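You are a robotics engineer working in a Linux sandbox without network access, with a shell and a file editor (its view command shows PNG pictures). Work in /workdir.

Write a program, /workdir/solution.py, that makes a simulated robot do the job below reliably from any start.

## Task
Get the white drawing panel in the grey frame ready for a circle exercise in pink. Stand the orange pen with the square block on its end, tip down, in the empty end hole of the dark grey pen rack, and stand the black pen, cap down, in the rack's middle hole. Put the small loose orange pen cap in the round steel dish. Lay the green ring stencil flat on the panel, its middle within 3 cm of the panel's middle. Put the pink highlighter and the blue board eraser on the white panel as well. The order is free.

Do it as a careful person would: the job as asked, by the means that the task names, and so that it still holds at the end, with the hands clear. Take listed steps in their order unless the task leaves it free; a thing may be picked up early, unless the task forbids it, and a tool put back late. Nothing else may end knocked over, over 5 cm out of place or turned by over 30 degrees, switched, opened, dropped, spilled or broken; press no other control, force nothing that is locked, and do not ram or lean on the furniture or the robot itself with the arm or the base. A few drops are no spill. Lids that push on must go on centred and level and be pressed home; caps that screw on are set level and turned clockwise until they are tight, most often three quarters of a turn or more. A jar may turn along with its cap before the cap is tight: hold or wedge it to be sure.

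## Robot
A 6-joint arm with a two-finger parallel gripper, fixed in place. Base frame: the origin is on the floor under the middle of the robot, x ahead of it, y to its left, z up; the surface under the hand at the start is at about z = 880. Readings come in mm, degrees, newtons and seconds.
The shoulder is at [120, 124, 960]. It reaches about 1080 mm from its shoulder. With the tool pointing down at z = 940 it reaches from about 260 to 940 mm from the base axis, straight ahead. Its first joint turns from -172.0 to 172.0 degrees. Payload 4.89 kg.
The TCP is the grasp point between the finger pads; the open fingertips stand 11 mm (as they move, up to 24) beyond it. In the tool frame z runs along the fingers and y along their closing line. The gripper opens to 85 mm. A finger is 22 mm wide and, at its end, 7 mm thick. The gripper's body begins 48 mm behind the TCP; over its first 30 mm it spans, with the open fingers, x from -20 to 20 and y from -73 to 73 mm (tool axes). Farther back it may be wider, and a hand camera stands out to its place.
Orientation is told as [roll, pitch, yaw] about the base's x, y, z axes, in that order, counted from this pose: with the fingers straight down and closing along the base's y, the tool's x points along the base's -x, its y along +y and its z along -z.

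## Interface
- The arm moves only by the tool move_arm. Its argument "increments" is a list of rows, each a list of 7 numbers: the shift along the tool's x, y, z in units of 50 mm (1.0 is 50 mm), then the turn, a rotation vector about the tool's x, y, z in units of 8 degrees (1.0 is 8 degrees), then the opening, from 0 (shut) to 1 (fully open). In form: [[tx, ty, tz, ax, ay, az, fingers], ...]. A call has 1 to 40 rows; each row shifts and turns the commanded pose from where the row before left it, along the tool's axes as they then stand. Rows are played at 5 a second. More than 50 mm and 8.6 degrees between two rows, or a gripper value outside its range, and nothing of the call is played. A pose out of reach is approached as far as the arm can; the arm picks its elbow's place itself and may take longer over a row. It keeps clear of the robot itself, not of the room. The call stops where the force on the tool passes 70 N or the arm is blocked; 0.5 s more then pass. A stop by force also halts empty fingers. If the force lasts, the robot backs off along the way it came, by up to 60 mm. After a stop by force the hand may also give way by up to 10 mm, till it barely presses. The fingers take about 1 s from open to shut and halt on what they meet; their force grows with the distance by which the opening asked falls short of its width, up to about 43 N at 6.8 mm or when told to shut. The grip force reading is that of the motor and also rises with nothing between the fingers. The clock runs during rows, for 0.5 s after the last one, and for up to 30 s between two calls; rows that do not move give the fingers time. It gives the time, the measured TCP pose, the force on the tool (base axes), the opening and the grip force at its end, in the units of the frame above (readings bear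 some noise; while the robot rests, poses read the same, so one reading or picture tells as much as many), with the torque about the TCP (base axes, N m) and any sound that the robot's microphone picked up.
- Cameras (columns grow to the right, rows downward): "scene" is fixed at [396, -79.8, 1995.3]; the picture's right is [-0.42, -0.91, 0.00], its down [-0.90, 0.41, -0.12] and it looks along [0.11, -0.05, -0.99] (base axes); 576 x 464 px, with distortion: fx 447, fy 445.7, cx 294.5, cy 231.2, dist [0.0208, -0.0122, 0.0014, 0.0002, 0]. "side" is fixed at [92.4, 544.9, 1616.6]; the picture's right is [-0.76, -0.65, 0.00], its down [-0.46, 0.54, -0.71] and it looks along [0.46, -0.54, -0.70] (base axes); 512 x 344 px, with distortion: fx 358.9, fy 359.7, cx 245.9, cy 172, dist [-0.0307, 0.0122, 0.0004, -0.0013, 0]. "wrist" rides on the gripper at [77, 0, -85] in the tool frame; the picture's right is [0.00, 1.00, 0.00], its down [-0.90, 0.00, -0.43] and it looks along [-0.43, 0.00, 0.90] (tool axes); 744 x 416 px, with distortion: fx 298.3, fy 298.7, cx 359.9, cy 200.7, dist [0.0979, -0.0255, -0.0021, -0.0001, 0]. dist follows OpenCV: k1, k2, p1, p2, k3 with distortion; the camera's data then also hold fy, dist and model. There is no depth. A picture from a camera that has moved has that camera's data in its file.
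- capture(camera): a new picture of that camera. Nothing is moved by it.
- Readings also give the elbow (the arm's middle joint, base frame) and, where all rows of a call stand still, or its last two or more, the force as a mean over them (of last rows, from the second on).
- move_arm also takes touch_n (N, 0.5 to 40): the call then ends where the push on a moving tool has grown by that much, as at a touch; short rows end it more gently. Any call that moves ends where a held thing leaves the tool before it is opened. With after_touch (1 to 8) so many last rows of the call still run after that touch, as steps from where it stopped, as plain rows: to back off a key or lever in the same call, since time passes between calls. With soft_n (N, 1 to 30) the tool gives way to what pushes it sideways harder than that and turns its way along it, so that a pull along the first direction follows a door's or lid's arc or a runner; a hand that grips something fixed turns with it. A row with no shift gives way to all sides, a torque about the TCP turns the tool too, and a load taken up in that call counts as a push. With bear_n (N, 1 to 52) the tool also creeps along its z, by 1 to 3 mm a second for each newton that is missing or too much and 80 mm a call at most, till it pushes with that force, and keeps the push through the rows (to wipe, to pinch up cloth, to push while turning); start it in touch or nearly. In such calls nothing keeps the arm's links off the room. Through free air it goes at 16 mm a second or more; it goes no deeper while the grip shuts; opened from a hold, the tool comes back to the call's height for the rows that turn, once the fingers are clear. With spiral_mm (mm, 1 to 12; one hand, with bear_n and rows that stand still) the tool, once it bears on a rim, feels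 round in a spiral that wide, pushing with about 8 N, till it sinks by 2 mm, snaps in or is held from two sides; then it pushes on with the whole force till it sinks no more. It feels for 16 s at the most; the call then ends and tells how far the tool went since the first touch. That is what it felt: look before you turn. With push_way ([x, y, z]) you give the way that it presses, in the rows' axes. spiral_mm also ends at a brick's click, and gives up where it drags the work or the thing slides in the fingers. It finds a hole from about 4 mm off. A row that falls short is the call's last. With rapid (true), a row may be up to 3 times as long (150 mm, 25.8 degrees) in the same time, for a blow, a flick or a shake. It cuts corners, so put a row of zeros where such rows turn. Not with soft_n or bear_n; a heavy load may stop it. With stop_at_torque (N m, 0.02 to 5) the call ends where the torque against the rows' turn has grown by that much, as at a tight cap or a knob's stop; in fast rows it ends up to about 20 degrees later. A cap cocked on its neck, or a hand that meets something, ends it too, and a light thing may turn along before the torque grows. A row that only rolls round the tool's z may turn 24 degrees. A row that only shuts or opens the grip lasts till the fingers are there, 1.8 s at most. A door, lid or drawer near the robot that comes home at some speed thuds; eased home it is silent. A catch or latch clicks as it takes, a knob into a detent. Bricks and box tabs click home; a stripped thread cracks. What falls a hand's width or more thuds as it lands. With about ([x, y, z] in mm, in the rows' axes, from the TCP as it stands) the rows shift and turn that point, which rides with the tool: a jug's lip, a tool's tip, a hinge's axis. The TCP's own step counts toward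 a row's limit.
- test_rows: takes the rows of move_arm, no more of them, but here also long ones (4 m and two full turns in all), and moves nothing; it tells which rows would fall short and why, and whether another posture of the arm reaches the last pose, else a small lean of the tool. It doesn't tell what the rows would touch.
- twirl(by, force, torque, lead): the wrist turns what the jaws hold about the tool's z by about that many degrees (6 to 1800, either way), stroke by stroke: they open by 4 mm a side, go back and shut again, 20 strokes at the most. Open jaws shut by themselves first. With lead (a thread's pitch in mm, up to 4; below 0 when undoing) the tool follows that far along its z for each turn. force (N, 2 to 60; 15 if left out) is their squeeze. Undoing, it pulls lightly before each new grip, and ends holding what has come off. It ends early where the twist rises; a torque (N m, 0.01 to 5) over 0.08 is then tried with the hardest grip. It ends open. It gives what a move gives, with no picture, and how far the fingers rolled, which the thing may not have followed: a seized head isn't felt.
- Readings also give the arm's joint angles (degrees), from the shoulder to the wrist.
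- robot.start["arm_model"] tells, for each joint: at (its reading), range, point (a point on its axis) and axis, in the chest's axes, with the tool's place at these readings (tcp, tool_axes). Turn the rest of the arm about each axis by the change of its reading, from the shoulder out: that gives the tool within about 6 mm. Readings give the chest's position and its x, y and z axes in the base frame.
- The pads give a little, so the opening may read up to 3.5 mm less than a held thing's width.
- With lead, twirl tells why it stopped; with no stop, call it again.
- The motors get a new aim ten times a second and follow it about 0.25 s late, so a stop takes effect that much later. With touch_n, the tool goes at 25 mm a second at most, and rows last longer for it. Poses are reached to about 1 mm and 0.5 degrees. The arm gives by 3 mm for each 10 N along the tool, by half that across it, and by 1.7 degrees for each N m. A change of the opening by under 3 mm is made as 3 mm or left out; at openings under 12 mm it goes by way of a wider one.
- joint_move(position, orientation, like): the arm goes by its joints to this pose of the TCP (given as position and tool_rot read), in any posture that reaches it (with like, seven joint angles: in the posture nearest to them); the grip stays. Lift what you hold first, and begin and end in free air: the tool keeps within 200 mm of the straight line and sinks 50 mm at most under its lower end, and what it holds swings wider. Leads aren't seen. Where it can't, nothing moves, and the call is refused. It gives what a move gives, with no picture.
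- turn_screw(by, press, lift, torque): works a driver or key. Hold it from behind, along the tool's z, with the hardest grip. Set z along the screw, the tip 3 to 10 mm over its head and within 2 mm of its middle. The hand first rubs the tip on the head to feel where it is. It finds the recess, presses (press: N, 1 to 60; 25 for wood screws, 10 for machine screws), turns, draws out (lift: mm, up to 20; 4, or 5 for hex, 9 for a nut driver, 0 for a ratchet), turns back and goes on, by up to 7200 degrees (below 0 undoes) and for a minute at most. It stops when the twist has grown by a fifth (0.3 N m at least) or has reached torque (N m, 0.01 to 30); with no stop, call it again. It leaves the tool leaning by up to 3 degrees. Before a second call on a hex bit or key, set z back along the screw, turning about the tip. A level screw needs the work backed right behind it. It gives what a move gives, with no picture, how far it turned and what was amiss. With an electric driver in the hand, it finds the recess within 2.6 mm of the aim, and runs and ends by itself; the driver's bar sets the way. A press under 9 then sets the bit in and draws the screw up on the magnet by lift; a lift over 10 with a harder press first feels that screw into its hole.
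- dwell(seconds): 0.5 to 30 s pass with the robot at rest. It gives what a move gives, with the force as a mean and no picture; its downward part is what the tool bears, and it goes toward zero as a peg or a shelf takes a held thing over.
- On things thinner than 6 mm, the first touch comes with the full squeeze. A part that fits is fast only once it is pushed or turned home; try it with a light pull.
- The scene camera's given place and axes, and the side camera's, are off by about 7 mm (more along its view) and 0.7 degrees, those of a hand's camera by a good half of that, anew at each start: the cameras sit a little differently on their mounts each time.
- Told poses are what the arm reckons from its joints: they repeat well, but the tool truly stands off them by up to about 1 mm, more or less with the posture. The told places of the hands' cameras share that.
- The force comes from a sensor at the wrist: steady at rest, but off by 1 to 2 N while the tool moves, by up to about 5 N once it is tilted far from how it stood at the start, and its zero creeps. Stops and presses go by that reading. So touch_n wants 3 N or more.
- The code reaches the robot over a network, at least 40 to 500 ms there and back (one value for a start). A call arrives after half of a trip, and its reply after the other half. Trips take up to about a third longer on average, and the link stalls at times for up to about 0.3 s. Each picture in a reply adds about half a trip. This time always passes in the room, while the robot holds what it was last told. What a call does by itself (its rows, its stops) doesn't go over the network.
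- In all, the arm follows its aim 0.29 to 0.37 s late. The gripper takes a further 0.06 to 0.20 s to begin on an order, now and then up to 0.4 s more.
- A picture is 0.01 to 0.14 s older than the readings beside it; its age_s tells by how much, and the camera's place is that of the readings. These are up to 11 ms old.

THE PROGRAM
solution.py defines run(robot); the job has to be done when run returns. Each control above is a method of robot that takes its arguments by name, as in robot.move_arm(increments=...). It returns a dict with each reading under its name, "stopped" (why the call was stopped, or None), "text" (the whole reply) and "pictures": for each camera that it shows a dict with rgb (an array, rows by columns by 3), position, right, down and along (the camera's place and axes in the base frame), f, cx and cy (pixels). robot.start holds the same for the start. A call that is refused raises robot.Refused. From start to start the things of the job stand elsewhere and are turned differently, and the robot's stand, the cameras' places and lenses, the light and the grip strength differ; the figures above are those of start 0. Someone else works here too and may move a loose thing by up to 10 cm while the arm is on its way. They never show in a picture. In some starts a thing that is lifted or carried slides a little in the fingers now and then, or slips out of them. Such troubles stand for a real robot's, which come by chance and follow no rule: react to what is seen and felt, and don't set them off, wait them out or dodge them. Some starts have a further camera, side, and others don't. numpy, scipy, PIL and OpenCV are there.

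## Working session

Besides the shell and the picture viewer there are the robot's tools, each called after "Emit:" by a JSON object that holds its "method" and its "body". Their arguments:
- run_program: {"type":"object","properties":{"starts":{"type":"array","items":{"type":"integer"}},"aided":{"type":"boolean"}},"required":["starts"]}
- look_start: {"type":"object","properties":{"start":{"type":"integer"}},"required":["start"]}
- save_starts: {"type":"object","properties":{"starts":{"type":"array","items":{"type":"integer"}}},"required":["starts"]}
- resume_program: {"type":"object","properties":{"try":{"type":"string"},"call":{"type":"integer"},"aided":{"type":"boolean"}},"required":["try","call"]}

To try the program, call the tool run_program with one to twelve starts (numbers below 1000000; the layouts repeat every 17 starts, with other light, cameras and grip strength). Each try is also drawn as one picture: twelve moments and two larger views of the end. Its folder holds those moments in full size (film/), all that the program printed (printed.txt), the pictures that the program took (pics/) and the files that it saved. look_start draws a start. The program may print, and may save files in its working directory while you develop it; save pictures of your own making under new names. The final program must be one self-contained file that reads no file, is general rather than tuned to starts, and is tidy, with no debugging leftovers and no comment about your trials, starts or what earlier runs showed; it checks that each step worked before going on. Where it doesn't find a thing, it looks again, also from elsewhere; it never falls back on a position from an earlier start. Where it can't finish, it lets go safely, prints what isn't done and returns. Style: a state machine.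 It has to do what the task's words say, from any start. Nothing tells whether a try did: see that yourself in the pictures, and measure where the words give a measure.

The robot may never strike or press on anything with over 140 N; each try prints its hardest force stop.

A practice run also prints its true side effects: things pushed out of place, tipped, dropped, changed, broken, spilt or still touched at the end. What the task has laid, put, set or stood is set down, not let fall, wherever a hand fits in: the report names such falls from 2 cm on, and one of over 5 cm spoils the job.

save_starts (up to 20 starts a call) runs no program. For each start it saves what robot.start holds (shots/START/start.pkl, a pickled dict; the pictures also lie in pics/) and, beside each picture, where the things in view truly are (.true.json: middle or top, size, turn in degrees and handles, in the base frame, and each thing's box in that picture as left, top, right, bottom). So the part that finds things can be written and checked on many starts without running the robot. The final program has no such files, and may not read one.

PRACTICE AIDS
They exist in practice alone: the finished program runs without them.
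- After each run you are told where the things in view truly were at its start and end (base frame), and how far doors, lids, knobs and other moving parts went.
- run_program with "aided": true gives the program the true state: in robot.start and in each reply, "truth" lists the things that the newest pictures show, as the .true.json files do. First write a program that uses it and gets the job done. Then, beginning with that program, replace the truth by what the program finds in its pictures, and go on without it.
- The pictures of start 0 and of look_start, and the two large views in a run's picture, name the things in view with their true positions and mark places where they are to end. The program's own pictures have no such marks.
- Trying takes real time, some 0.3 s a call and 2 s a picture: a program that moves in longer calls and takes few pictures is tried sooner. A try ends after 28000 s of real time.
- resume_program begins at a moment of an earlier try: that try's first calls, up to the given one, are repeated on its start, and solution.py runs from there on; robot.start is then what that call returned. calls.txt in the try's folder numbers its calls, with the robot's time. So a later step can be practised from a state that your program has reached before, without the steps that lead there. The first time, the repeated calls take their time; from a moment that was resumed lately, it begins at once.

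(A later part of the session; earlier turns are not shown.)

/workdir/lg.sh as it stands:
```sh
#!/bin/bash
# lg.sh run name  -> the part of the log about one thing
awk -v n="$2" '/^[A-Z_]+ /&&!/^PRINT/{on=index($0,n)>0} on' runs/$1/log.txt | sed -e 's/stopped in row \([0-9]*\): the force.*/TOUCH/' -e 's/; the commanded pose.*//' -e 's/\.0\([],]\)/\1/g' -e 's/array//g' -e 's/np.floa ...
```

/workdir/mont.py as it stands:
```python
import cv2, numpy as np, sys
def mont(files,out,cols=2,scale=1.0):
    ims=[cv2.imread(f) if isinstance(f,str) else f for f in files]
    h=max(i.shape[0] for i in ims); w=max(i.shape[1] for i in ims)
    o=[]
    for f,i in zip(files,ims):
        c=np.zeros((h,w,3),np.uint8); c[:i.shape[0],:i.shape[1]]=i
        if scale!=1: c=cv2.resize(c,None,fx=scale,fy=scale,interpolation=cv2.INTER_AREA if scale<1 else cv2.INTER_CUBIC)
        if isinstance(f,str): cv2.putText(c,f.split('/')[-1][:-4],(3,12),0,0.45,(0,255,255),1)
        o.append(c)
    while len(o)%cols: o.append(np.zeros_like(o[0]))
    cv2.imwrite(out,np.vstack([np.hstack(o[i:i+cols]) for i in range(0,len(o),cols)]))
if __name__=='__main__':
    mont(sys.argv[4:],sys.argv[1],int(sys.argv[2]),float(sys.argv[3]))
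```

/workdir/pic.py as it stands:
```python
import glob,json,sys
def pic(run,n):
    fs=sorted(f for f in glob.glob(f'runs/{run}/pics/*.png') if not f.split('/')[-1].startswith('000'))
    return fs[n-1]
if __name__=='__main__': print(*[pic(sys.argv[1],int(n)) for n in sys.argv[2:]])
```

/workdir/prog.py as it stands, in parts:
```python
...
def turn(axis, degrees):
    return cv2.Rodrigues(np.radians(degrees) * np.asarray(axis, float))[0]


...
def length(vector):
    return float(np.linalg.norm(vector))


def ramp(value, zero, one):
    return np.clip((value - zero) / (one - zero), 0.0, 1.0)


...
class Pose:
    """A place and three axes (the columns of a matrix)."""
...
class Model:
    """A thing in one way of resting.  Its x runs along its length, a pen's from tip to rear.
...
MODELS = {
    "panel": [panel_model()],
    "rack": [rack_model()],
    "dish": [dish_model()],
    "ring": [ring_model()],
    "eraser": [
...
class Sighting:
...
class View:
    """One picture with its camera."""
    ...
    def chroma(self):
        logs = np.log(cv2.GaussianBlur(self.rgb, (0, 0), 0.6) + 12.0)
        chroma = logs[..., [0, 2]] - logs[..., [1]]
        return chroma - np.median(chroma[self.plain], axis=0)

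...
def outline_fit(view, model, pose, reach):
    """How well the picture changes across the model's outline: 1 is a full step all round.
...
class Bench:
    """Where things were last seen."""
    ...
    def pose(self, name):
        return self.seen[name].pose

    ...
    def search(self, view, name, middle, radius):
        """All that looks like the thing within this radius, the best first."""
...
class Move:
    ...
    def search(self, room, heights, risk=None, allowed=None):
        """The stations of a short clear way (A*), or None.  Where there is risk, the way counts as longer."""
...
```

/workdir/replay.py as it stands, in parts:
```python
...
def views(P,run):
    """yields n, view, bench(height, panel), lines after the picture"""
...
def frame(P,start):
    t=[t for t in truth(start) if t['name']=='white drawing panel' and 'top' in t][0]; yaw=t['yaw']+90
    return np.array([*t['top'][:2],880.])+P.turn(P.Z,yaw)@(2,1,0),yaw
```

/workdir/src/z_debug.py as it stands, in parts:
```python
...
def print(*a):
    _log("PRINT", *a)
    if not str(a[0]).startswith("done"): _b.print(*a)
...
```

```bash
cd /workdir && cat > t_black.py <<'E'
import sys,glob,re,pickle,numpy as np,cv2,prog as P,replay as R
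old=P.View._look_map
def variant(lo,hi):
    def f(self,look):
        if look=='slim':
            grey=P.ramp(np.hypot(self.chroma[...,0],self.chroma[...,1]),0.35,0.2)
            height = max(self.camera.at[2] - P.BENCH_HEIGHT, 100.0)
            size = 2 * int(14.0 * self.focal[0] / height) + 3
            kernel = cv2.getStructuringElement(cv2.MORPH_ELLIPSE, (size, size))
            return P.ramp(cv2.morphologyEx(self.light, cv2.MORPH_BLACKHAT, kernel), lo, hi) * grey
        return old(self,look)
    return f
V=[(0.12,0.6),(0.08,0.4),(0.05,0.3)]
M=P.MODELS['black pen'][0]; M.least_fit=0.3
def parts(v,pose):
    return [P.outline_fit(v,P.Model([p],M.half,[],360.),pose,3.0) for p in M.parts]
for arg in sys.argv[1:]:
    run,ns,xy=arg.split(':'); ns=eval(ns); xy=eval(xy) if xy else None
    st=int(run.split('start')[1]); c,yaw=R.frame(P,st)
    for n,cam,make,h,after in R.views(P,run):
        if n not in ns: continue
        out=[]
        for lo,hi in V:
            P.View._look_map=variant(lo,hi); v=make(); b=P.Bench(); b.height=h; b.seen['panel']=P.Sighting(P.MODELS['panel'][0],P.Pose(c,P.turn(P.Z,yaw)))
            ray=v.camera.axes@(0,-0.15,1); mid=v.camera.at+ray*(h-v.camera.at[2])/ray[2]
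            f=b.search(v,'black pen',np.array([*xy,h]) if xy and cam=='wrist' else mid,224 if cam=='wrist' else 850)
            good=[s for s in f if xy and P.length(s.pose.at[:2]-xy)<25]; bad=[s for s in f if not any(s is g for g in good)]
            d=lambda s:f"{s.fit:.2f}("+",".join(f"{a/max(b,.3):.2f}" for a,b in parts(v,s.pose))+")"
            out.append((d(good[0])+f' {(good[0].pose.at[:2]-xy).round()}' if good else '--')+(' bad '+d(bad[0]) if bad else ''))
        print(run[4:],n,cam[0],' | '.join(out),flush=True)
E
for r in 023_start135 023_start3; do ./lg.sh $r "black pen" | grep -A1 "^PIC" | grep -v "^--" | paste - - | cut -c1-110 | head -16; grep -o "worn pen middle [^]]*]" runs/$r/*.txt | tail -1; done; ls runs/023_start3
```

```text
PIC 18 wrist t=159.1	search black pen r=224 1.8s [(0.84, [382, -22, 886], 0)] true-est [-3.8 -0.3 -0.1]
PIC 19 wrist t=164.4	search rack r=224 0.9s [(0.74, [491, -249, 880], 90)] true-est [-0.8 -0.5 33.5]
PIC 20 wrist t=172.4	search black pen r=130 2.0s [(0.86, [379, -22, 886], 0), (0.53, [353, -22, 886], -180)] t
PIC 21 wrist t=206.3	search black pen r=224 2.4s [(0.57, [777, -118, 886], 179), (0.52, [663, -118, 886], 1)] 
PIC 22 wrist t=213.7	search black pen r=266 3.6s [] 
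PIC 23 scene t=231.0	search black pen r=850 7.4s [] 
PIC 24 wrist t=244.2	search black pen r=322 4.8s [] 
PIC 25 wrist t=252.5	search black pen r=322 5.4s [] 
PIC 26 wrist t=263.5	search black pen r=322 5.1s [] 
PIC 27 wrist t=272.1	search black pen r=322 5.4s [] 
PIC 28 wrist t=280.9	search black pen r=322 5.3s [(0.6, [775, -118, 886], 178), (0.52, [662, -118, 886], 1)] t
PIC 29 wrist t=288.8	search black pen r=266 2.9s [(0.55, [775, -118, 886], 179), (0.54, [662, -121, 886], 4)] 
PIC 30 scene t=300.9	search black pen r=850 7.0s [] 
PIC 31 wrist t=314.5	search black pen r=322 5.5s [] 
PIC 32 wrist t=323.3	search black pen r=322 5.7s [] 
PIC 33 wrist t=334.7	search black pen r=322 5.4s [] 
PIC 14 wrist t=110.8	search black pen r=224 2.4s [(0.88, [380, -20, 888], 0)] true-est [-2.3 -1.6 -2.3]
PIC 15 wrist t=115.9	search rack r=224 0.9s [(0.69, [490, -249, 883], 90)] true-est [ 0.4 -1.4 31.3]
PIC 16 wrist t=124.6	search black pen r=130 1.5s [(0.86, [379, -20, 888], 0)] true-est [-0.9 -2.1 -2.3]
PIC 17 wrist t=157.9	search black pen r=224 2.0s [] 
PIC 18 wrist t=163.8	search black pen r=266 2.9s [] 
PIC 19 scene t=181.5	search black pen r=850 6.3s [(0.86, [601, -267, 888], -59), (0.55, [588, -245, 888], 121)
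PIC 20 wrist t=195.2	search black pen r=224 2.5s [] 
PIC 21 wrist t=199.3	search black pen r=224 2.0s [] 
PIC 22 wrist t=205.6	search black pen r=322 5.7s [(0.57, [636, 58, 888], 89)] true-est [ -23.7 -333.9   -2.3]
PIC 23 wrist t=214.5	search black pen r=322 5.5s [] 
PIC 24 wrist t=225.1	search black pen r=322 5.3s [(0.51, [807, -621, 888], -86)] true-est [-195.1  352.6   -2.
PIC 25 wrist t=233.2	search black pen r=322 5.3s [] 
PIC 26 wrist t=241.3	search black pen r=322 4.9s [] 
PIC 27 scene t=254.6	search black pen r=850 7.7s [(0.85, [601, -267, 888], -59), (0.55, [588, -245, 888], 121)
PIC 28 wrist t=269.6	search black pen r=224 2.5s [] 
PIC 29 wrist t=273.8	search black pen r=224 2.4s [] 
calls.txt
film
film.png
log.txt
pics
printed.txt
solution.py
```

```bash
cd /workdir && export OMP_NUM_THREADS=1 OPENBLAS_NUM_THREADS=1; grep -A1 "PIC 21 " runs/023_start135/log.txt | cut -c1-250; (python t_black.py "025_start135:[18,19,20,21,22]:(669,-94)" "023_start3:[17,19,20,21,22,23,24]:(601,-267)" > o1.txt &  python t_black.py "023_start135:[21,22,23,24,25,26,27,28]:(718,-118)" "025_start14:[48,49,50,51,52,53]:" > o2.txt; wait); cat o1.txt o2.txt; python mont.py v/a.png 2 1.0 $(python pic.py 023_start135 21 28) $(python pic.py 023_start3 17 20)
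```

```text
   PIC 21 wrist t=206.3
     search black pen r=224 2.4s [(0.57, [777.0, -118.0, 886.0], 179), (0.52, [663.0, -118.0, 886.0], 1)] true-est [-114.    -4.4   -0.1]
start135 18 w -- | -- | --
start135 19 w -- bad 0.85(0.77,0.98) | -- bad 0.77(0.62,0.97) | -- bad 0.65(0.42,0.97)
start135 20 w 0.68(0.64,0.75) [-0.  0.] bad 0.46(0.79,0.00) | 0.59(0.51,0.73) [-0. -1.] bad 0.49(0.84,0.00) | 0.54(0.43,0.74) [-0.  2.] bad 0.44(0.23,0.65)
start135 21 w 0.51(0.37,0.71) [ 1. -2.] bad 0.49(0.14,0.64) | 0.46(0.30,0.71) [ 1. -2.] bad 0.34(0.06,0.61) | 0.44(0.25,0.71) [ 1. -3.] bad 0.35(0.08,0.61)
start135 22 w 0.52(0.36,0.85) [-5.  1.] bad 0.41(0.10,0.80) | 0.47(0.28,0.86) [-5.  1.] bad 0.47(0.20,0.80) | 0.43(0.21,0.87) [-4.  1.] bad 0.46(0.18,0.82)
start3 17 w 0.39(0.15,0.79) [ 2. -8.] bad 0.36(0.02,0.69) | 0.44(0.26,0.76) [10. -3.] bad 0.36(0.04,0.69) | 0.45(0.27,0.75) [10. -3.] bad 0.37(0.05,0.68)
start3 19 s 0.86(0.86,0.84) [0. 0.] bad 0.31(0.04,0.78) | 0.83(0.83,0.84) [0. 0.] bad 0.45(0.71,0.00) | 0.80(0.78,0.84) [0. 0.] bad 0.43(0.68,0.00)
start3 20 w 0.40(0.22,0.73) [ 9. -2.] bad 0.36(0.04,0.69) | 0.36(0.23,0.59) [ 5. -3.] bad 0.31(0.03,0.63) | 0.33(0.18,0.61) [ 5. -2.] bad 0.32(0.05,0.63)
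start3 21 w 0.41(0.23,0.72) [ 9. -2.] bad 0.38(0.07,0.70) | 0.37(0.17,0.71) [ 8. -2.] bad 0.39(0.10,0.70) | 0.36(0.14,0.74) [ 8. -3.] bad 0.40(0.12,0.70)
start3 22 w -- | -- | --
start3 23 w 0.40(0.14,0.80) [ 5. -3.] bad 0.33(0.05,0.60) | 0.41(0.16,0.79) [ 5. -2.] bad 0.34(0.06,0.60) | 0.42(0.16,0.80) [ 5. -2.] bad 0.33(0.04,0.61)
start3 24 w 0.39(0.14,0.80) [ -4. -18.] | 0.39(0.14,0.80) [ -3. -18.] | 0.38(0.13,0.80) [ -3. -18.]
start135 21 w -- bad 0.57(0.45,0.70) | -- bad 0.58(0.47,0.70) | -- bad 0.55(0.40,0.70)
start135 22 w -- bad 0.31(0.33,0.29) | -- bad 0.33(0.28,0.40) | -- bad 0.35(0.32,0.39)
start135 23 s -- bad 0.47(0.39,0.57) | -- bad 0.46(0.38,0.57) | -- bad 0.52(0.54,0.51)
start135 24 w -- bad 0.54(0.76,0.00) | -- bad 0.33(0.44,0.09) | -- bad 0.34(0.46,0.09)
start135 25 w -- bad 0.45(0.43,0.47) | -- bad 0.47(0.46,0.48) | -- bad 0.45(0.42,0.49)
start135 26 w -- | -- | --
start135 27 w -- bad 0.35(0.54,0.00) | -- bad 0.42(0.70,0.00) | -- bad 0.50(0.76,0.00)
start135 28 w -- bad 0.60(0.49,0.71) | -- bad 0.62(0.52,0.71) | -- bad 0.58(0.46,0.71)
start14 48 s -- bad 0.45(0.51,0.37) | -- bad 0.53(0.63,0.37) | -- bad 0.54(0.66,0.36)
start14 49 w -- bad 0.44(0.59,0.15) | -- bad 0.37(0.49,0.15) | -- bad 0.36(0.47,0.15)
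start14 50 w -- | -- | -- bad 0.33(0.53,0.00)
start14 51 w -- bad 0.39(0.37,0.42) | -- bad 0.38(0.32,0.48) | -- bad 0.36(0.29,0.48)
start14 52 w -- bad 0.43(0.54,0.22) | -- bad 0.55(0.77,0.00) | -- bad 0.57(0.79,0.00)
start14 53 w -- bad 0.42(0.67,0.05) | -- bad 0.49(0.80,0.05) | -- bad 0.49(0.79,0.05)
```

View /workdir/v/a.png

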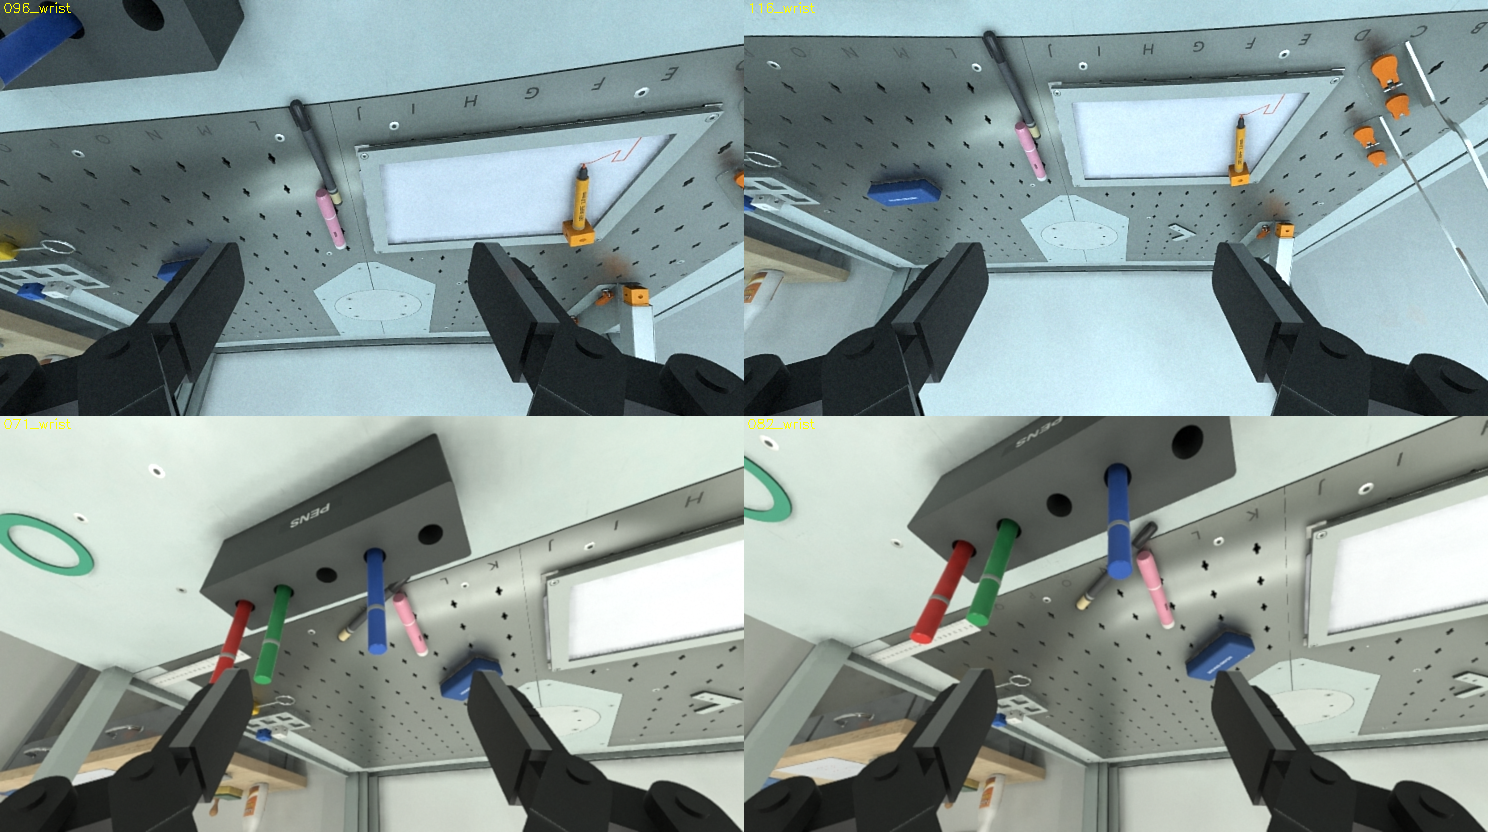

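```bash
cd /workdir && export OMP_NUM_THREADS=1 OPENBLAS_NUM_THREADS=1; python - <<'E'
s=open('t_black.py').read()
i=s.index('def variant'); j=s.index('M=P.MODELS')
s=s[:i]+'''def variant(k,_):
    def f(self,look):
        if look=='slim':
            grey=P.ramp(np.hypot(self.chroma[...,0],self.chroma[...,1]),0.35,0.2)
            height = max(self.camera.at[2] - P.BENCH_HEIGHT, 100.0)
            def bh(mm):
                size = 2 * int(mm * self.focal[0] / height) + 3
                return cv2.morphologyEx(self.light, cv2.MORPH_BLACKHAT, cv2.getStructuringElement(cv2.MORPH_ELLIPSE, (size, size)))
            if k==0: return P.ramp(bh(14),0.12,0.6)*grey
            if k==1: return np.clip(bh(14)/0.4,0,3)*grey
            if k==2: return np.clip(bh(25)/0.4,0,3)*grey
            if k==3: return np.clip(-self.light/0.4,0,3)*grey
            if k==4: return np.clip(-self.light/0.4,0,3)
        return old(self,look)
    return f
V=[(k,0) for k in (0,1,2,3,4)]
'''+s[j:]
s=s.replace("""+f' {(good[0].pose.at[:2]-xy).round()}'""","""+f' {P.length(good[0].pose.at[:2]-xy):.0f}'""").replace("' bad '","' B'")
open('t_black.py','w').write(s)
E
(python t_black.py "025_start135:[20,21,22]:(669,-94)" "023_start3:[17,19,20,21,23,24]:(601,-267)" "025_start135:[17,19]:(379,-22)"> o1.txt &  python t_black.py "023_start135:[21,22,23,24,25,27,28]:(667,-122)" "025_start14:[48,49,52,53]:" > o2.txt; wait); cat o1.txt o2.txt | sed 's/0\././g'
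```

```text
start135 20 w .68(.64,.75) 0 B.46(.79,.00) | .86(.98,.64) 5 B.58(.96,-.00) | .85(.97,.62) 5 B.60(1.00,-.00) | .86(.98,.64) 5 B.58(.96,-.00) | .86(.98,.64) 5 B.58(.96,-.00)
start135 21 w .51(.37,.71) 2 B.49(.14,.64) | .65(.61,.71) 3 B.84(1.11,.00) | .73(.81,.60) 4 B.84(1.11,.00) | .66(.62,.71) 3 B.85(1.12,.00) | .66(.62,.71) 3 B.85(1.12,.00)
start135 22 w .52(.36,.85) 5 B.41(.10,.80) | .56(.41,.86) 6 B.42(.10,.82) | .59(.47,.84) 5 B.42(.11,.82) | .60(.47,.86) 6 B.41(.08,.82) | .60(.47,.86) 6 B.39(1.01,.00)
start3 17 w .39(.15,.79) 9 B.36(.02,.69) | -- B.82(1.05,.00) | -- B.85(1.09,.00) | -- B.83(1.07,.00) | -- B.83(1.07,.00)
start3 19 s .86(.86,.84) 0 B.31(.04,.78) | 1.03(1.15,.84) 0 B.74(1.16,.00) | 1.03(1.15,.84) 0 B.74(1.16,.00) | .97(1.05,.84) 1 B.66(1.05,.00) | .97(1.05,.84) 0 B.66(1.05,.00)
start3 20 w .40(.22,.73) 9 B.36(.04,.69) | .52(.40,.74) 9 B.72(.90,.00) | -- B.68(.98,.00) | .52(.40,.74) 9 B.61(.89,.00) | .48(.36,.71) 9 B.65(.95,.00)
start3 21 w .41(.23,.72) 9 B.38(.07,.70) | .52(.41,.72) 9 B.73(.96,.00) | -- B.77(1.03,.00) | -- B.73(.98,.00) | .53(.44,.71) 9 B.73(.98,.00)
start3 23 w .40(.14,.80) 6 B.33(.05,.60) | .45(.22,.79) 6 B.54(.86,.00) | -- B.55(.87,.00) | -- B.45(.75,.00) | -- B.38(.64,.00)
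start3 24 w .39(.14,.80) 18 | .43(.20,.80) 19 B.64(1.03,.00) | .43(.22,.80) 19 B.63(1.00,.00) | -- B.50(.77,.00) | .42(.20,.80) 18 B.45(.66,.00)
start135 17 w .84(.84,.85) 3 B.49(.88,.00) | 1.04(1.14,.86) 3 B.82(1.02,.00) | 1.04(1.14,.86) 3 B.88(1.01,.00) | 1.04(1.14,.85) 3 B.88(1.01,.00) | 1.04(1.14,.85) 3 B.88(1.01,.00)
start135 19 w .85(.77,.97) 0 B.53(.86,-.00) | 1.02(1.05,.97) 0 B.62(1.02,.00) | 1.01(1.04,.97) 0 B.63(1.03,.00) | 1.00(1.02,.96) 1 B.61(1.00,.00) | 1.00(1.02,.96) 1 B.61(1.00,.00)
start135 21 w .52(.39,.76) 5 B.57(.45,.70) | .62(.55,.74) 5 B.65(.62,.69) | .62(.56,.75) 5 B.67(.64,.69) | .62(.55,.75) 5 B.59(.98,.00) | .60(.50,.77) 6 B.61(.54,.69)
start135 22 w -- | .70(1.11,-.00) 10 B.67(1.11,.00) | .68(1.09,-.00) 10 B.57(.85,.15) | .69(1.10,-.00) 10 B.67(1.11,.00) | --
start135 23 s .47(.39,.57) 16 B.39(.28,.52) | .55(.55,.54) 15 B.60(1.00,-.00) | .60(.63,.56) 15 B.60(1.00,-.00) | .60(.64,.56) 15 B.59(.99,-.00) | .54(.54,.55) 16 B.59(.99,-.00)
start135 24 w -- B.54(.76,.00) | -- B.78(1.11,.00) | -- B.78(1.10,-.00) | -- B.78(1.11,.00) | -- B.78(1.11,.00)
start135 25 w .45(.43,.47) 6 B.33(.19,.48) | .53(.59,.46) 6 B.61(1.00,.00) | .53(.59,.46) 5 B.60(.99,.00) | .54(.59,.48) 3 B.39(.65,.00) | -- B.39(.65,.00)
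start135 27 w -- B.34(.53,.00) | -- B.46(.72,.00) | -- B.48(.74,.00) | -- B.49(.76,.00) | --
start135 28 w .52(.39,.76) 6 B.60(.49,.71) | .63(.57,.75) 6 B.68(.66,.71) | .64(.58,.76) 7 B.70(.68,.71) | .64(.57,.77) 7 B.65(.59,.71) | .62(.55,.77) 7 B.65(.58,.71)
start14 48 s -- B.45(.51,.37) | -- B.55(.68,.36) | -- B.56(.68,.36) | -- B.56(.69,.36) | -- B.58(.72,.36)
start14 49 w -- B.44(.59,.15) | -- B.71(1.04,.00) | -- B.71(1.04,.00) | -- B.71(1.04,.00) | -- B.71(1.04,.00)
start14 52 w -- B.43(.54,.22) | -- B.55(.89,.00) | -- B.62(.86,.00) | -- B.59(.84,.00) | -- B.59(.84,.00)
start14 53 w -- B.42(.67,.05) | -- B.52(.84,.00) | -- B.52(.88,.00) | -- B.54(.89,.00) | -- B.54(.89,.00)
```

```bash
cd /workdir && grep -h -H "^PRINT.*\(left the tool\|not in the fingers\|met something\|not where\)" runs/*/log.txt | grep -v "ring," | sed 's/log.txt:PRINT//; s/; the commanded.*//' | sort | uniq -c | cut -c1-130; ls runs | grep -c "^01[5-9]\|^02[235]"
```

```text
      1 runs/010_start3/ eraser, carry: stopped in row 14: the held thing left the tool
      1 runs/017_start6/ eraser, grasp: the fingers met something on their way down
      1 runs/018_start10/ ring SET_DOWN stopped in row 6: the held thing left the tool
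      1 runs/018_start14/ eraser, reach: the fingers met something on their way down
      1 runs/019_start12/ ring CARRY stopped in row 15: the held thing left the tool
      1 runs/019_start12/ ring CARRY stopped in row 1: the held thing left the tool
      3 runs/019_start12/ ring CARRY stopped in row 4: the held thing left the tool
     15 runs/019_start15/ eraser APPROACH it is not where it was
      1 runs/019_start9/ black pen, carry: stopped in row 9: the held thing left the tool
      3 runs/023_start11/ ring CARRY it is not in the fingers
      1 runs/023_start12/ ring CARRY it is not in the fingers
      1 runs/023_start7/ eraser, reach: the fingers met something on their way down
      1 runs/025_start11/ black pen, carry: stopped in row 5: the held thing left the tool
      1 runs/025_start11/ highlighter, grasp: it is not in the fingers
      1 runs/025_start13/ eraser, grasp: it is not in the fingers
     14 runs/025_start135/ black pen, approach: it is not where it was
      1 runs/025_start14/ eraser, carry: stopped in row 5: the held thing left the tool
      1 runs/025_start3/ black pen, carry: stopped in row 6: the held thing left the tool
      1 runs/025_start3/ eraser, reach: the fingers met something on their way down
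37
```

```bash
cd /workdir && ./lg.sh 025_start3 eraser | cut -c1-165 | head -40; echo; ./lg.sh 025_start13 eraser | cut -c1-165| head -32; echo;  ./lg.sh 025_start11 highlighter | cut -c1-165| head -32; grep -n "eraser APPROACH" -B8 runs/019_start15/log.txt | head -30 | cut -c1-170
```

```text
FIND eraser
mv t=320.1 n=21 [708.2, -162.8, 1080] [-0.2, -24.9, -13.8] F[0.4, 0, 0.4] o=85.1/85 g=0.1  
PIC 32 wrist t=320.1
search eraser r=224 0.9s [(0.93, [820, -194, 897], 134), (0.93, [820, -194, 897], 134), (0.93, [820, -194, 897], 134)] true-est [ 1.7 -2.2 -2.9]
APPROACH eraser
plan 0.6s (([ 820.3, -193.8,  909.9]), ([   0.,    0., -100.]), 5, 'goal', ([750.3, 166.7, 901.9]), 18)
mv t=324.8 n=12 [820.3, -193.4, 1014.8] [0.2, -0.3, -46.5] F[0.1, 0, 0.9] o=85.1/85 g=0.2  
PIC 33 wrist t=324.8
search eraser r=130 0.9s [(0.94, [822, -195, 897], 133), (0.94, [822, -195, 897], 133), (0.94, [822, -195, 897], 133)] true-est [-0.5 -1.  -2.9]
plan 0.6s (([ 822.5, -195. ,  909.9]), ([   0.,    0., -100.]), 5, 'goal', ([750.3, 166.7, 901.9]), 18)
REACH eraser
mv t=328.1 n=3 [820.3, -193.5, 1014.8] [0, 0.2, -46.5] F[-0.7, -0.1, 0.4] o=66.4/66 g=0.0  
mv t=329.8 n=5 [822.3, -194.4, 946.4] [0, 0.2, -47] F[-0.6, -0.2, 1.5] o=66.4/66 g=0.1  
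mv t=332.7 n=14 touch [822.3, -194.4, 918] [-0.2, 0.1, -47] F[-0.3, -0.2, 1.5] o=66.4/66 g=0.9 TOUCH
PRINT eraser, reach: the fingers met something on their way down
RECOVER eraser
mv t=334.4 n=3 [822.3, -194.4, 918] [-0.1, 0.1, -47] F[-0.5, 0.2, 0.2] o=78.3/78 g=0.1  
mv t=336.1 n=5 [821.8, -195.1, 983] [0.3, 0.4, -47] F[-0.9, 0, -0.7] o=78.3/78 g=0.1  
mv t=337.6 n=3 [821.8, -195.1, 983.1] [0.3, 0.4, -47] F[-0.9, -0.1, -0.5] o=85.1/85 g=0.0  
FIND eraser
mv t=340.7 n=12 [715.2, -167.5, 1079] [0.1, -24.8, -14.2] F[0.3, 0, 0.7] o=85.1/85 g=0.0  
PIC 34 wrist t=340.7
search eraser r=224 1.1s [(0.92, [809, -268, 897], 146), (0.92, [809, -268, 897], 146), (0.92, [809, -268, 897], 146)] true-est [ 1.5 -3.5 -2.9]
mv t=343.6 n=5 [703.9, -230.9, 1094.6] [-0.5, -25.2, -19.6] F[0.2, 0.9, 1.1] o=85.1/85 g=0.1  
PIC 35 wrist t=343.6
search eraser r=224 1.1s [(0.95, [809, -269, 897], 146), (0.95, [809, -269, 897], 146), (0.95, [809, -269, 897], 146)] true-est [ 0.7 -2.5 -2.9]
APPROACH eraser
plan 0.9s (([ 809.3, -268.5,  909.9]), ([   0.,    0., -100.]), 5, 'goal', ([750.3, 166.7, 901.9]), 20)
mv t=348.3 n=9 [809.3, -268.3, 1014.3] [0.1, 0.1, -33.5] F[-0.1, -0.5, 0.3] o=85.1/85 g=0.2  
PIC 36 wrist t=348.3
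search eraser r=130 0.8s [(0.94, [811, -269, 897], 146), (0.94, [811, -269, 897], 146), (0.94, [811, -269, 897], 146)] true-est [-1.2 -1.7 -2.9]
plan 0.7s (([ 811.2, -269.3,  909.9]), ([   0.,    0., -100.]), 5, 'goal', ([750.3, 166.7, 901.9]), 20)
REACH eraser
mv t=351.6 n=3 [809.3, -268.3, 1014.4] [0, 0, -34] F[-0.2, -0.6, 0.2] o=66.4/66 g=0.1  
mv t=353.3 n=5 [811.3, -269.3, 946.5] [0.1, 0, -34.5] F[-0.4, -0.4, 0.1] o=66.4/66 g=0.1  
mv t=356.8 n=14 touch [811.7, -269.3, 910.2] [0.1, 0, -34.5] F[-0.5, -0.6, 0.6] o=66.4/66 g=0.0  
GRASP eraser
mv t=358.5 n=3 [811.7, -268.5, 910.7] [0, 0, -34.5] F[-0.5, 0.1, 0.3] o=44.0/0 g=22.7  
CARRY eraser
mv t=363.4 n=21 [748.9, 167, 946.4] [0, -0.2, -0.6] F[-0.2, -0.9, 0.9] o=44.0/0 g=22.7  

FIND eraser
mv t=292.1 n=12 [337.9, -690.1, 1074] [-0.2, -24.7, -67.9] F[-0.2, -1.1, -1] o=85.2/85 g=0.1  
PIC 29 wrist t=292.1
search eraser r=224 0.8s [(0.92, [374, -790, 893], 169)] true-est [ 0.7 -0.2  0.7]
search highlighter r=130 0.8s [(0.92, [438, -701, 888], 129), (0.92, [438, -701, 888], 129), (0.92, [438, -701, 888], 129)] true-est [ 3.4 -1.8  0.2]
APPROACH eraser
plan 0.8s (([ 374.3, -789.8,  906.3]), ([   0.,    0., -100.]), 5, 'goal', ([ 674.9, -458.5,  898.3]), 20)
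mv t=298.6 n=15 [374.2, -789.5, 1011.1] [0, 0, -11.3] F[0.5, -0.1, -0.5] o=85.2/85 g=0.0  
PIC 30 wrist t=298.6
search eraser r=130 0.8s [(0.94, [374, -791, 893], 169), (0.94, [374, -791, 893], 169), (0.94, [374, -791, 893], 169)] true-est [0.7 0.6 0.7]
plan 0.8s (([ 374.3, -790.6,  906.3]), ([   0.,    0., -100.]), 5, 'goal', ([ 674.9, -458.5,  898.3]), 20)
REACH eraser
mv t=302.2 n=3 [374.2, -789.5, 1011.2] [0, 0, -11.3] F[0.6, 0.1, -0.4] o=66.0/66 g=0.0  
mv t=304.0 n=5 [375, -791, 943.2] [0, 0, -10.8] F[0, -0.3, -0.2] o=66.0/66 g=0.2  
mv t=307.6 n=14 touch [375.1, -790.7, 907] [0, 0, -10.8] F[-0.3, -0.4, -0.1] o=66.0/66 g=0.1  
GRASP eraser
mv t=309.9 n=3 [375.2, -790.7, 907.1] [0, 0, -10.8] F[-0.3, -0.8, 0] o=0.0/0 g=19.4  
PRINT eraser, grasp: it is not in the fingers
RECOVER eraser
mv t=311.1 n=2 [375.2, -790.7, 907.1] [0, 0, -10.8] F[-0.3, -0.3, 0.1] o=0.0/0 g=19.2  
mv t=312.9 n=3 [375.2, -790.7, 907.1] [0, 0, -10.8] F[-0.2, -0.4, -0.1] o=24.1/24 g=0.1  
mv t=314.7 n=5 [375.3, -791.1, 971.7] [0, 0, -10.8] F[-0.4, -0.4, 0] o=24.1/24 g=0.1  
mv t=317.0 n=3 [375.4, -791.1, 971.7] [0, 0, -10.8] F[-0.3, -0.1, -0.1] o=85.2/85 g=0.0  
FIND eraser
mv t=320.8 n=15 [333.5, -686.8, 1076.5] [-0.1, -25.1, -68.3] F[0.9, -1.3, -0.9] o=85.2/85 g=0.0  
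PIC 31 wrist t=320.8
search eraser r=224 0.9s [(0.91, [435, -830, 893], 168), (0.91, [435, -830, 893], 168)] true-est [ 1.9 -1.3  0.7]
mv t=323.7 n=5 [389.3, -728.6, 1089] [0.3, -25.1, -65.5] F[0.4, -1.2, -0.8] o=85.2/85 g=0.0  
PIC 32 wrist t=323.7
search eraser r=224 0.9s [(0.94, [436, -831, 893], 168), (0.94, [436, -831, 893], 168)] true-est [ 0.5 -0.3  0.7]
APPROACH eraser
plan 0.9s (([ 433.4, -830.1,  908.1]), ([ 20.4,  -4.2, -97.8]), 5, 'goal', ([ 682. , -451.4,  898.3]), 20)

FIND highlighter
mv t=428.2 n=13 [585.9, -208.4, 1076.9] [0.1, -25, -21.7] F[-1.7, -0.1, -1] o=84.6/85 g=0.0  
PIC 43 wrist t=428.2
search highlighter r=224 1.2s [(0.77, [694, -250, 889], 31), (0.77, [694, -250, 889], 31), (0.77, [694, -250, 889], 31)] true-est [ 6.2  2.7 -0.7]
APPROACH highlighter
plan 0.8s (([ 693.8, -249.7,  906.1]), ([   0.,    0., -100.]), 1.5, 'goal', ([800.5,  31.4, 893.7]), 16)
mv t=434.3 n=14 [693.8, -249.3, 1010.7] [0.1, 0, 31.1] F[0, -0.3, -0.5] o=84.6/85 g=0.0  
PIC 44 wrist t=434.3
search highlighter r=130 0.7s [(0.89, [697, -250, 889], 31), (0.89, [697, -250, 889], 31), (0.89, [697, -250, 889], 31)] true-est [ 2.5  3.2 -0.7]
plan 0.5s (([ 697.5, -250.2,  906.1]), ([   0.,    0., -100.]), 1.5, 'goal', ([800.5,  31.4, 893.7]), 16)
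REACH highlighter
mv t=438.1 n=3 [693.8, -249.3, 1010.7] [0.1, 0, 31.1] F[-0.1, 0.1, -0.3] o=35.9/36 g=0.1  
mv t=439.9 n=5 [697.5, -250.9, 941.9] [0.1, 0, 31.1] F[0.4, 0, 0.2] o=35.9/36 g=0.0  
mv t=443.6 n=17 touch [697.1, -250.8, 903.1] [0, 0.1, 31.1] F[-0.1, 0.4, 1] o=35.9/36 g=0.1 TOUCH
mv t=445.2 n=4 [697.2, -251, 906.1] [0, 0, 31.1] F[0.1, -0.2, -0.1] o=35.9/36 g=0.1  
GRASP highlighter
mv t=447.2 n=3 [697.2, -251, 906] [0, 0, 31.1] F[0.3, -0.4, -0.1] o=0.0/0 g=27.2  
PRINT highlighter, grasp: it is not in the fingers
RECOVER highlighter
mv t=448.4 n=2 [697.2, -251, 906] [0, 0, 31.1] F[0.3, -0.3, 0.1] o=0.0/0 g=27.0  
mv t=450.5 n=3 [697.1, -251, 906] [0.1, 0, 31.1] F[0, -0.3, -0.3] o=24.2/24 g=0.0  
mv t=452.3 n=5 [697.1, -250.9, 970.9] [0.1, 0, 31.1] F[0.3, -0.1, -0.5] o=24.2/24 g=0.1  
mv t=454.8 n=3 [697.2, -250.9, 970.8] [0.1, 0, 31.1] F[-0.2, -0.2, -0.6] o=85.0/85 g=0.0  
FIND highlighter
mv t=458.4 n=14 [595.8, -208.7, 1076.7] [0, -24.7, -21.5] F[-1.6, -0.6, -0.4] o=85.0/85 g=0.1  
PIC 45 wrist t=458.4
search highlighter r=224 1.2s [(0.71, [650, -291, 889], 33), (0.71, [650, -291, 889], 33), (0.64, [628, -305, 889], 34)] true-est [-16.8 -11.5   0.3]
APPROACH highlighter
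plan 0.8s (([ 649.8, -290.5,  906.1]), ([   0.,    0., -100.]), 1.5, 'goal', ([800.5,  31.4, 893.7]), 17)
mv t=464.7 n=15 [649.4, -290.8, 1011.7] [-0.2, 0.1, 33.5] F[-0.7, 0, 0.1] o=85.0/85 g=0.0  
PIC 46 wrist t=464.7
search highlighter r=130 1.0s [(0.89, [631, -304, 889], 33), (0.89, [631, -304, 889], 33), (0.6, [670, -279, 889], 33)] true-est [1.8 2.2 0.3]
439-    mv t=671.4 n=19 [526.3, 18.8, 1075.8] [0.2, -25.7, 2.7] F[0.0, -1.3, 0.7] o=85.1/85 g=0.1  
440-   PIC 56 wrist t=671.4
441-     search eraser r=224 0.7s [(0.75, [607.0, 21.0, 895.0], 89), (0.75, [607.0, 21.0, 895.0], 89)] true-est [-5.8  1.9  7.2]
442-APPROACH eraser
443-   plan 0.3s (array([606.8,  21.1, 917.8]), array([   0.,    0., -100.]), 5.0, 'goal', array([751.6, 104. , 899.8]), 18)
444-    mv t=678.1 n=19 [605.7, 20.7, 1022.0] [-0.1, 0.1, 89.1] F[0.0, 0.3, 0.8] o=85.1/85 g=0.0  
445-   PIC 57 wrist t=678.1
446-     search eraser r=130 1.2s [(0.42, [590.0, 25.0, 895.0], 89), (0.42, [590.0, 25.0, 895.0], 89)] true-est [10.8 -1.8  7.2]
447:PRINT eraser APPROACH it is not where it was
--
450-    mv t=685.0 n=19 [494.4, 17.2, 1076.3] [0.3, -25.7, 2.1] F[0.5, -1.4, 0.4] o=85.1/85 g=0.1  
451-   PIC 58 wrist t=685.0
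452-     search eraser r=224 0.7s [(0.85, [607.0, 22.0, 895.0], 89), (0.85, [607.0, 22.0, 895.0], 89)] true-est [-6.3  1.1  7.2]
453-APPROACH eraser
454-   plan 0.3s (array([607.3,  21.9, 917.8]), array([   0.,    0., -100.]), 5.0, 'goal', array([751.6, 104. , 899.8]), 18)
455-    mv t=691.7 n=19 [606.4, 21.2, 1022.8] [0.5, 0.0, 89.1] F[-0.4, -0.3, 0.5] o=85.1/85 g=0.1  
456-   PIC 59 wrist t=691.7
457-     search eraser r=130 1.2s [(0.42, [590.0, 25.0, 895.0], 89), (0.42, [608.0, 32.0, 895.0], 89), (0.42, [608.0, 32.0, 895.0], 89)] true-est [11.  -1.6  7.2]
458:PRINT eraser APPROACH it is not where it was
--
461-    mv t=698.5 n=19 [493.2, 17.6, 1074.7] [-0.2, -26.0, 2.5] F[0.6, -1.2, 0.8] o=85.1/85 g=0.0  
462-   PIC 60 wrist t=698.5
463-     search eraser r=224 1.2s [(0.85, [607.0, 22.0, 895.0], 89)] true-est [-6.2  0.9  7.2]
464-APPROACH eraser
465-   plan 0.3s (array([607.2,  22.1, 917.8]), array([   0.,    0., -100.]), 5.0, 'goal', array([751.6, 104. , 899.8]), 18)
466-    mv t=705.6 n=19 [607.4, 21.9, 1022.7] [0.0, -0.1, 89.0] F[-0.2, -0.3, 0.4] o=85.1/85 g=0.1  
467-   PIC 61 wrist t=705.6
468-     search eraser r=130 1.1s [(0.42, [590.0, 31.0, 895.0], 89), (0.42, [608.0, 32.0, 895.0], 89), (0.42, [609.0, 32.0, 895.0], 89)] true-est [10.9 -8.3  7.2]
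469:PRINT eraser APPROACH it is not where it was
--
```

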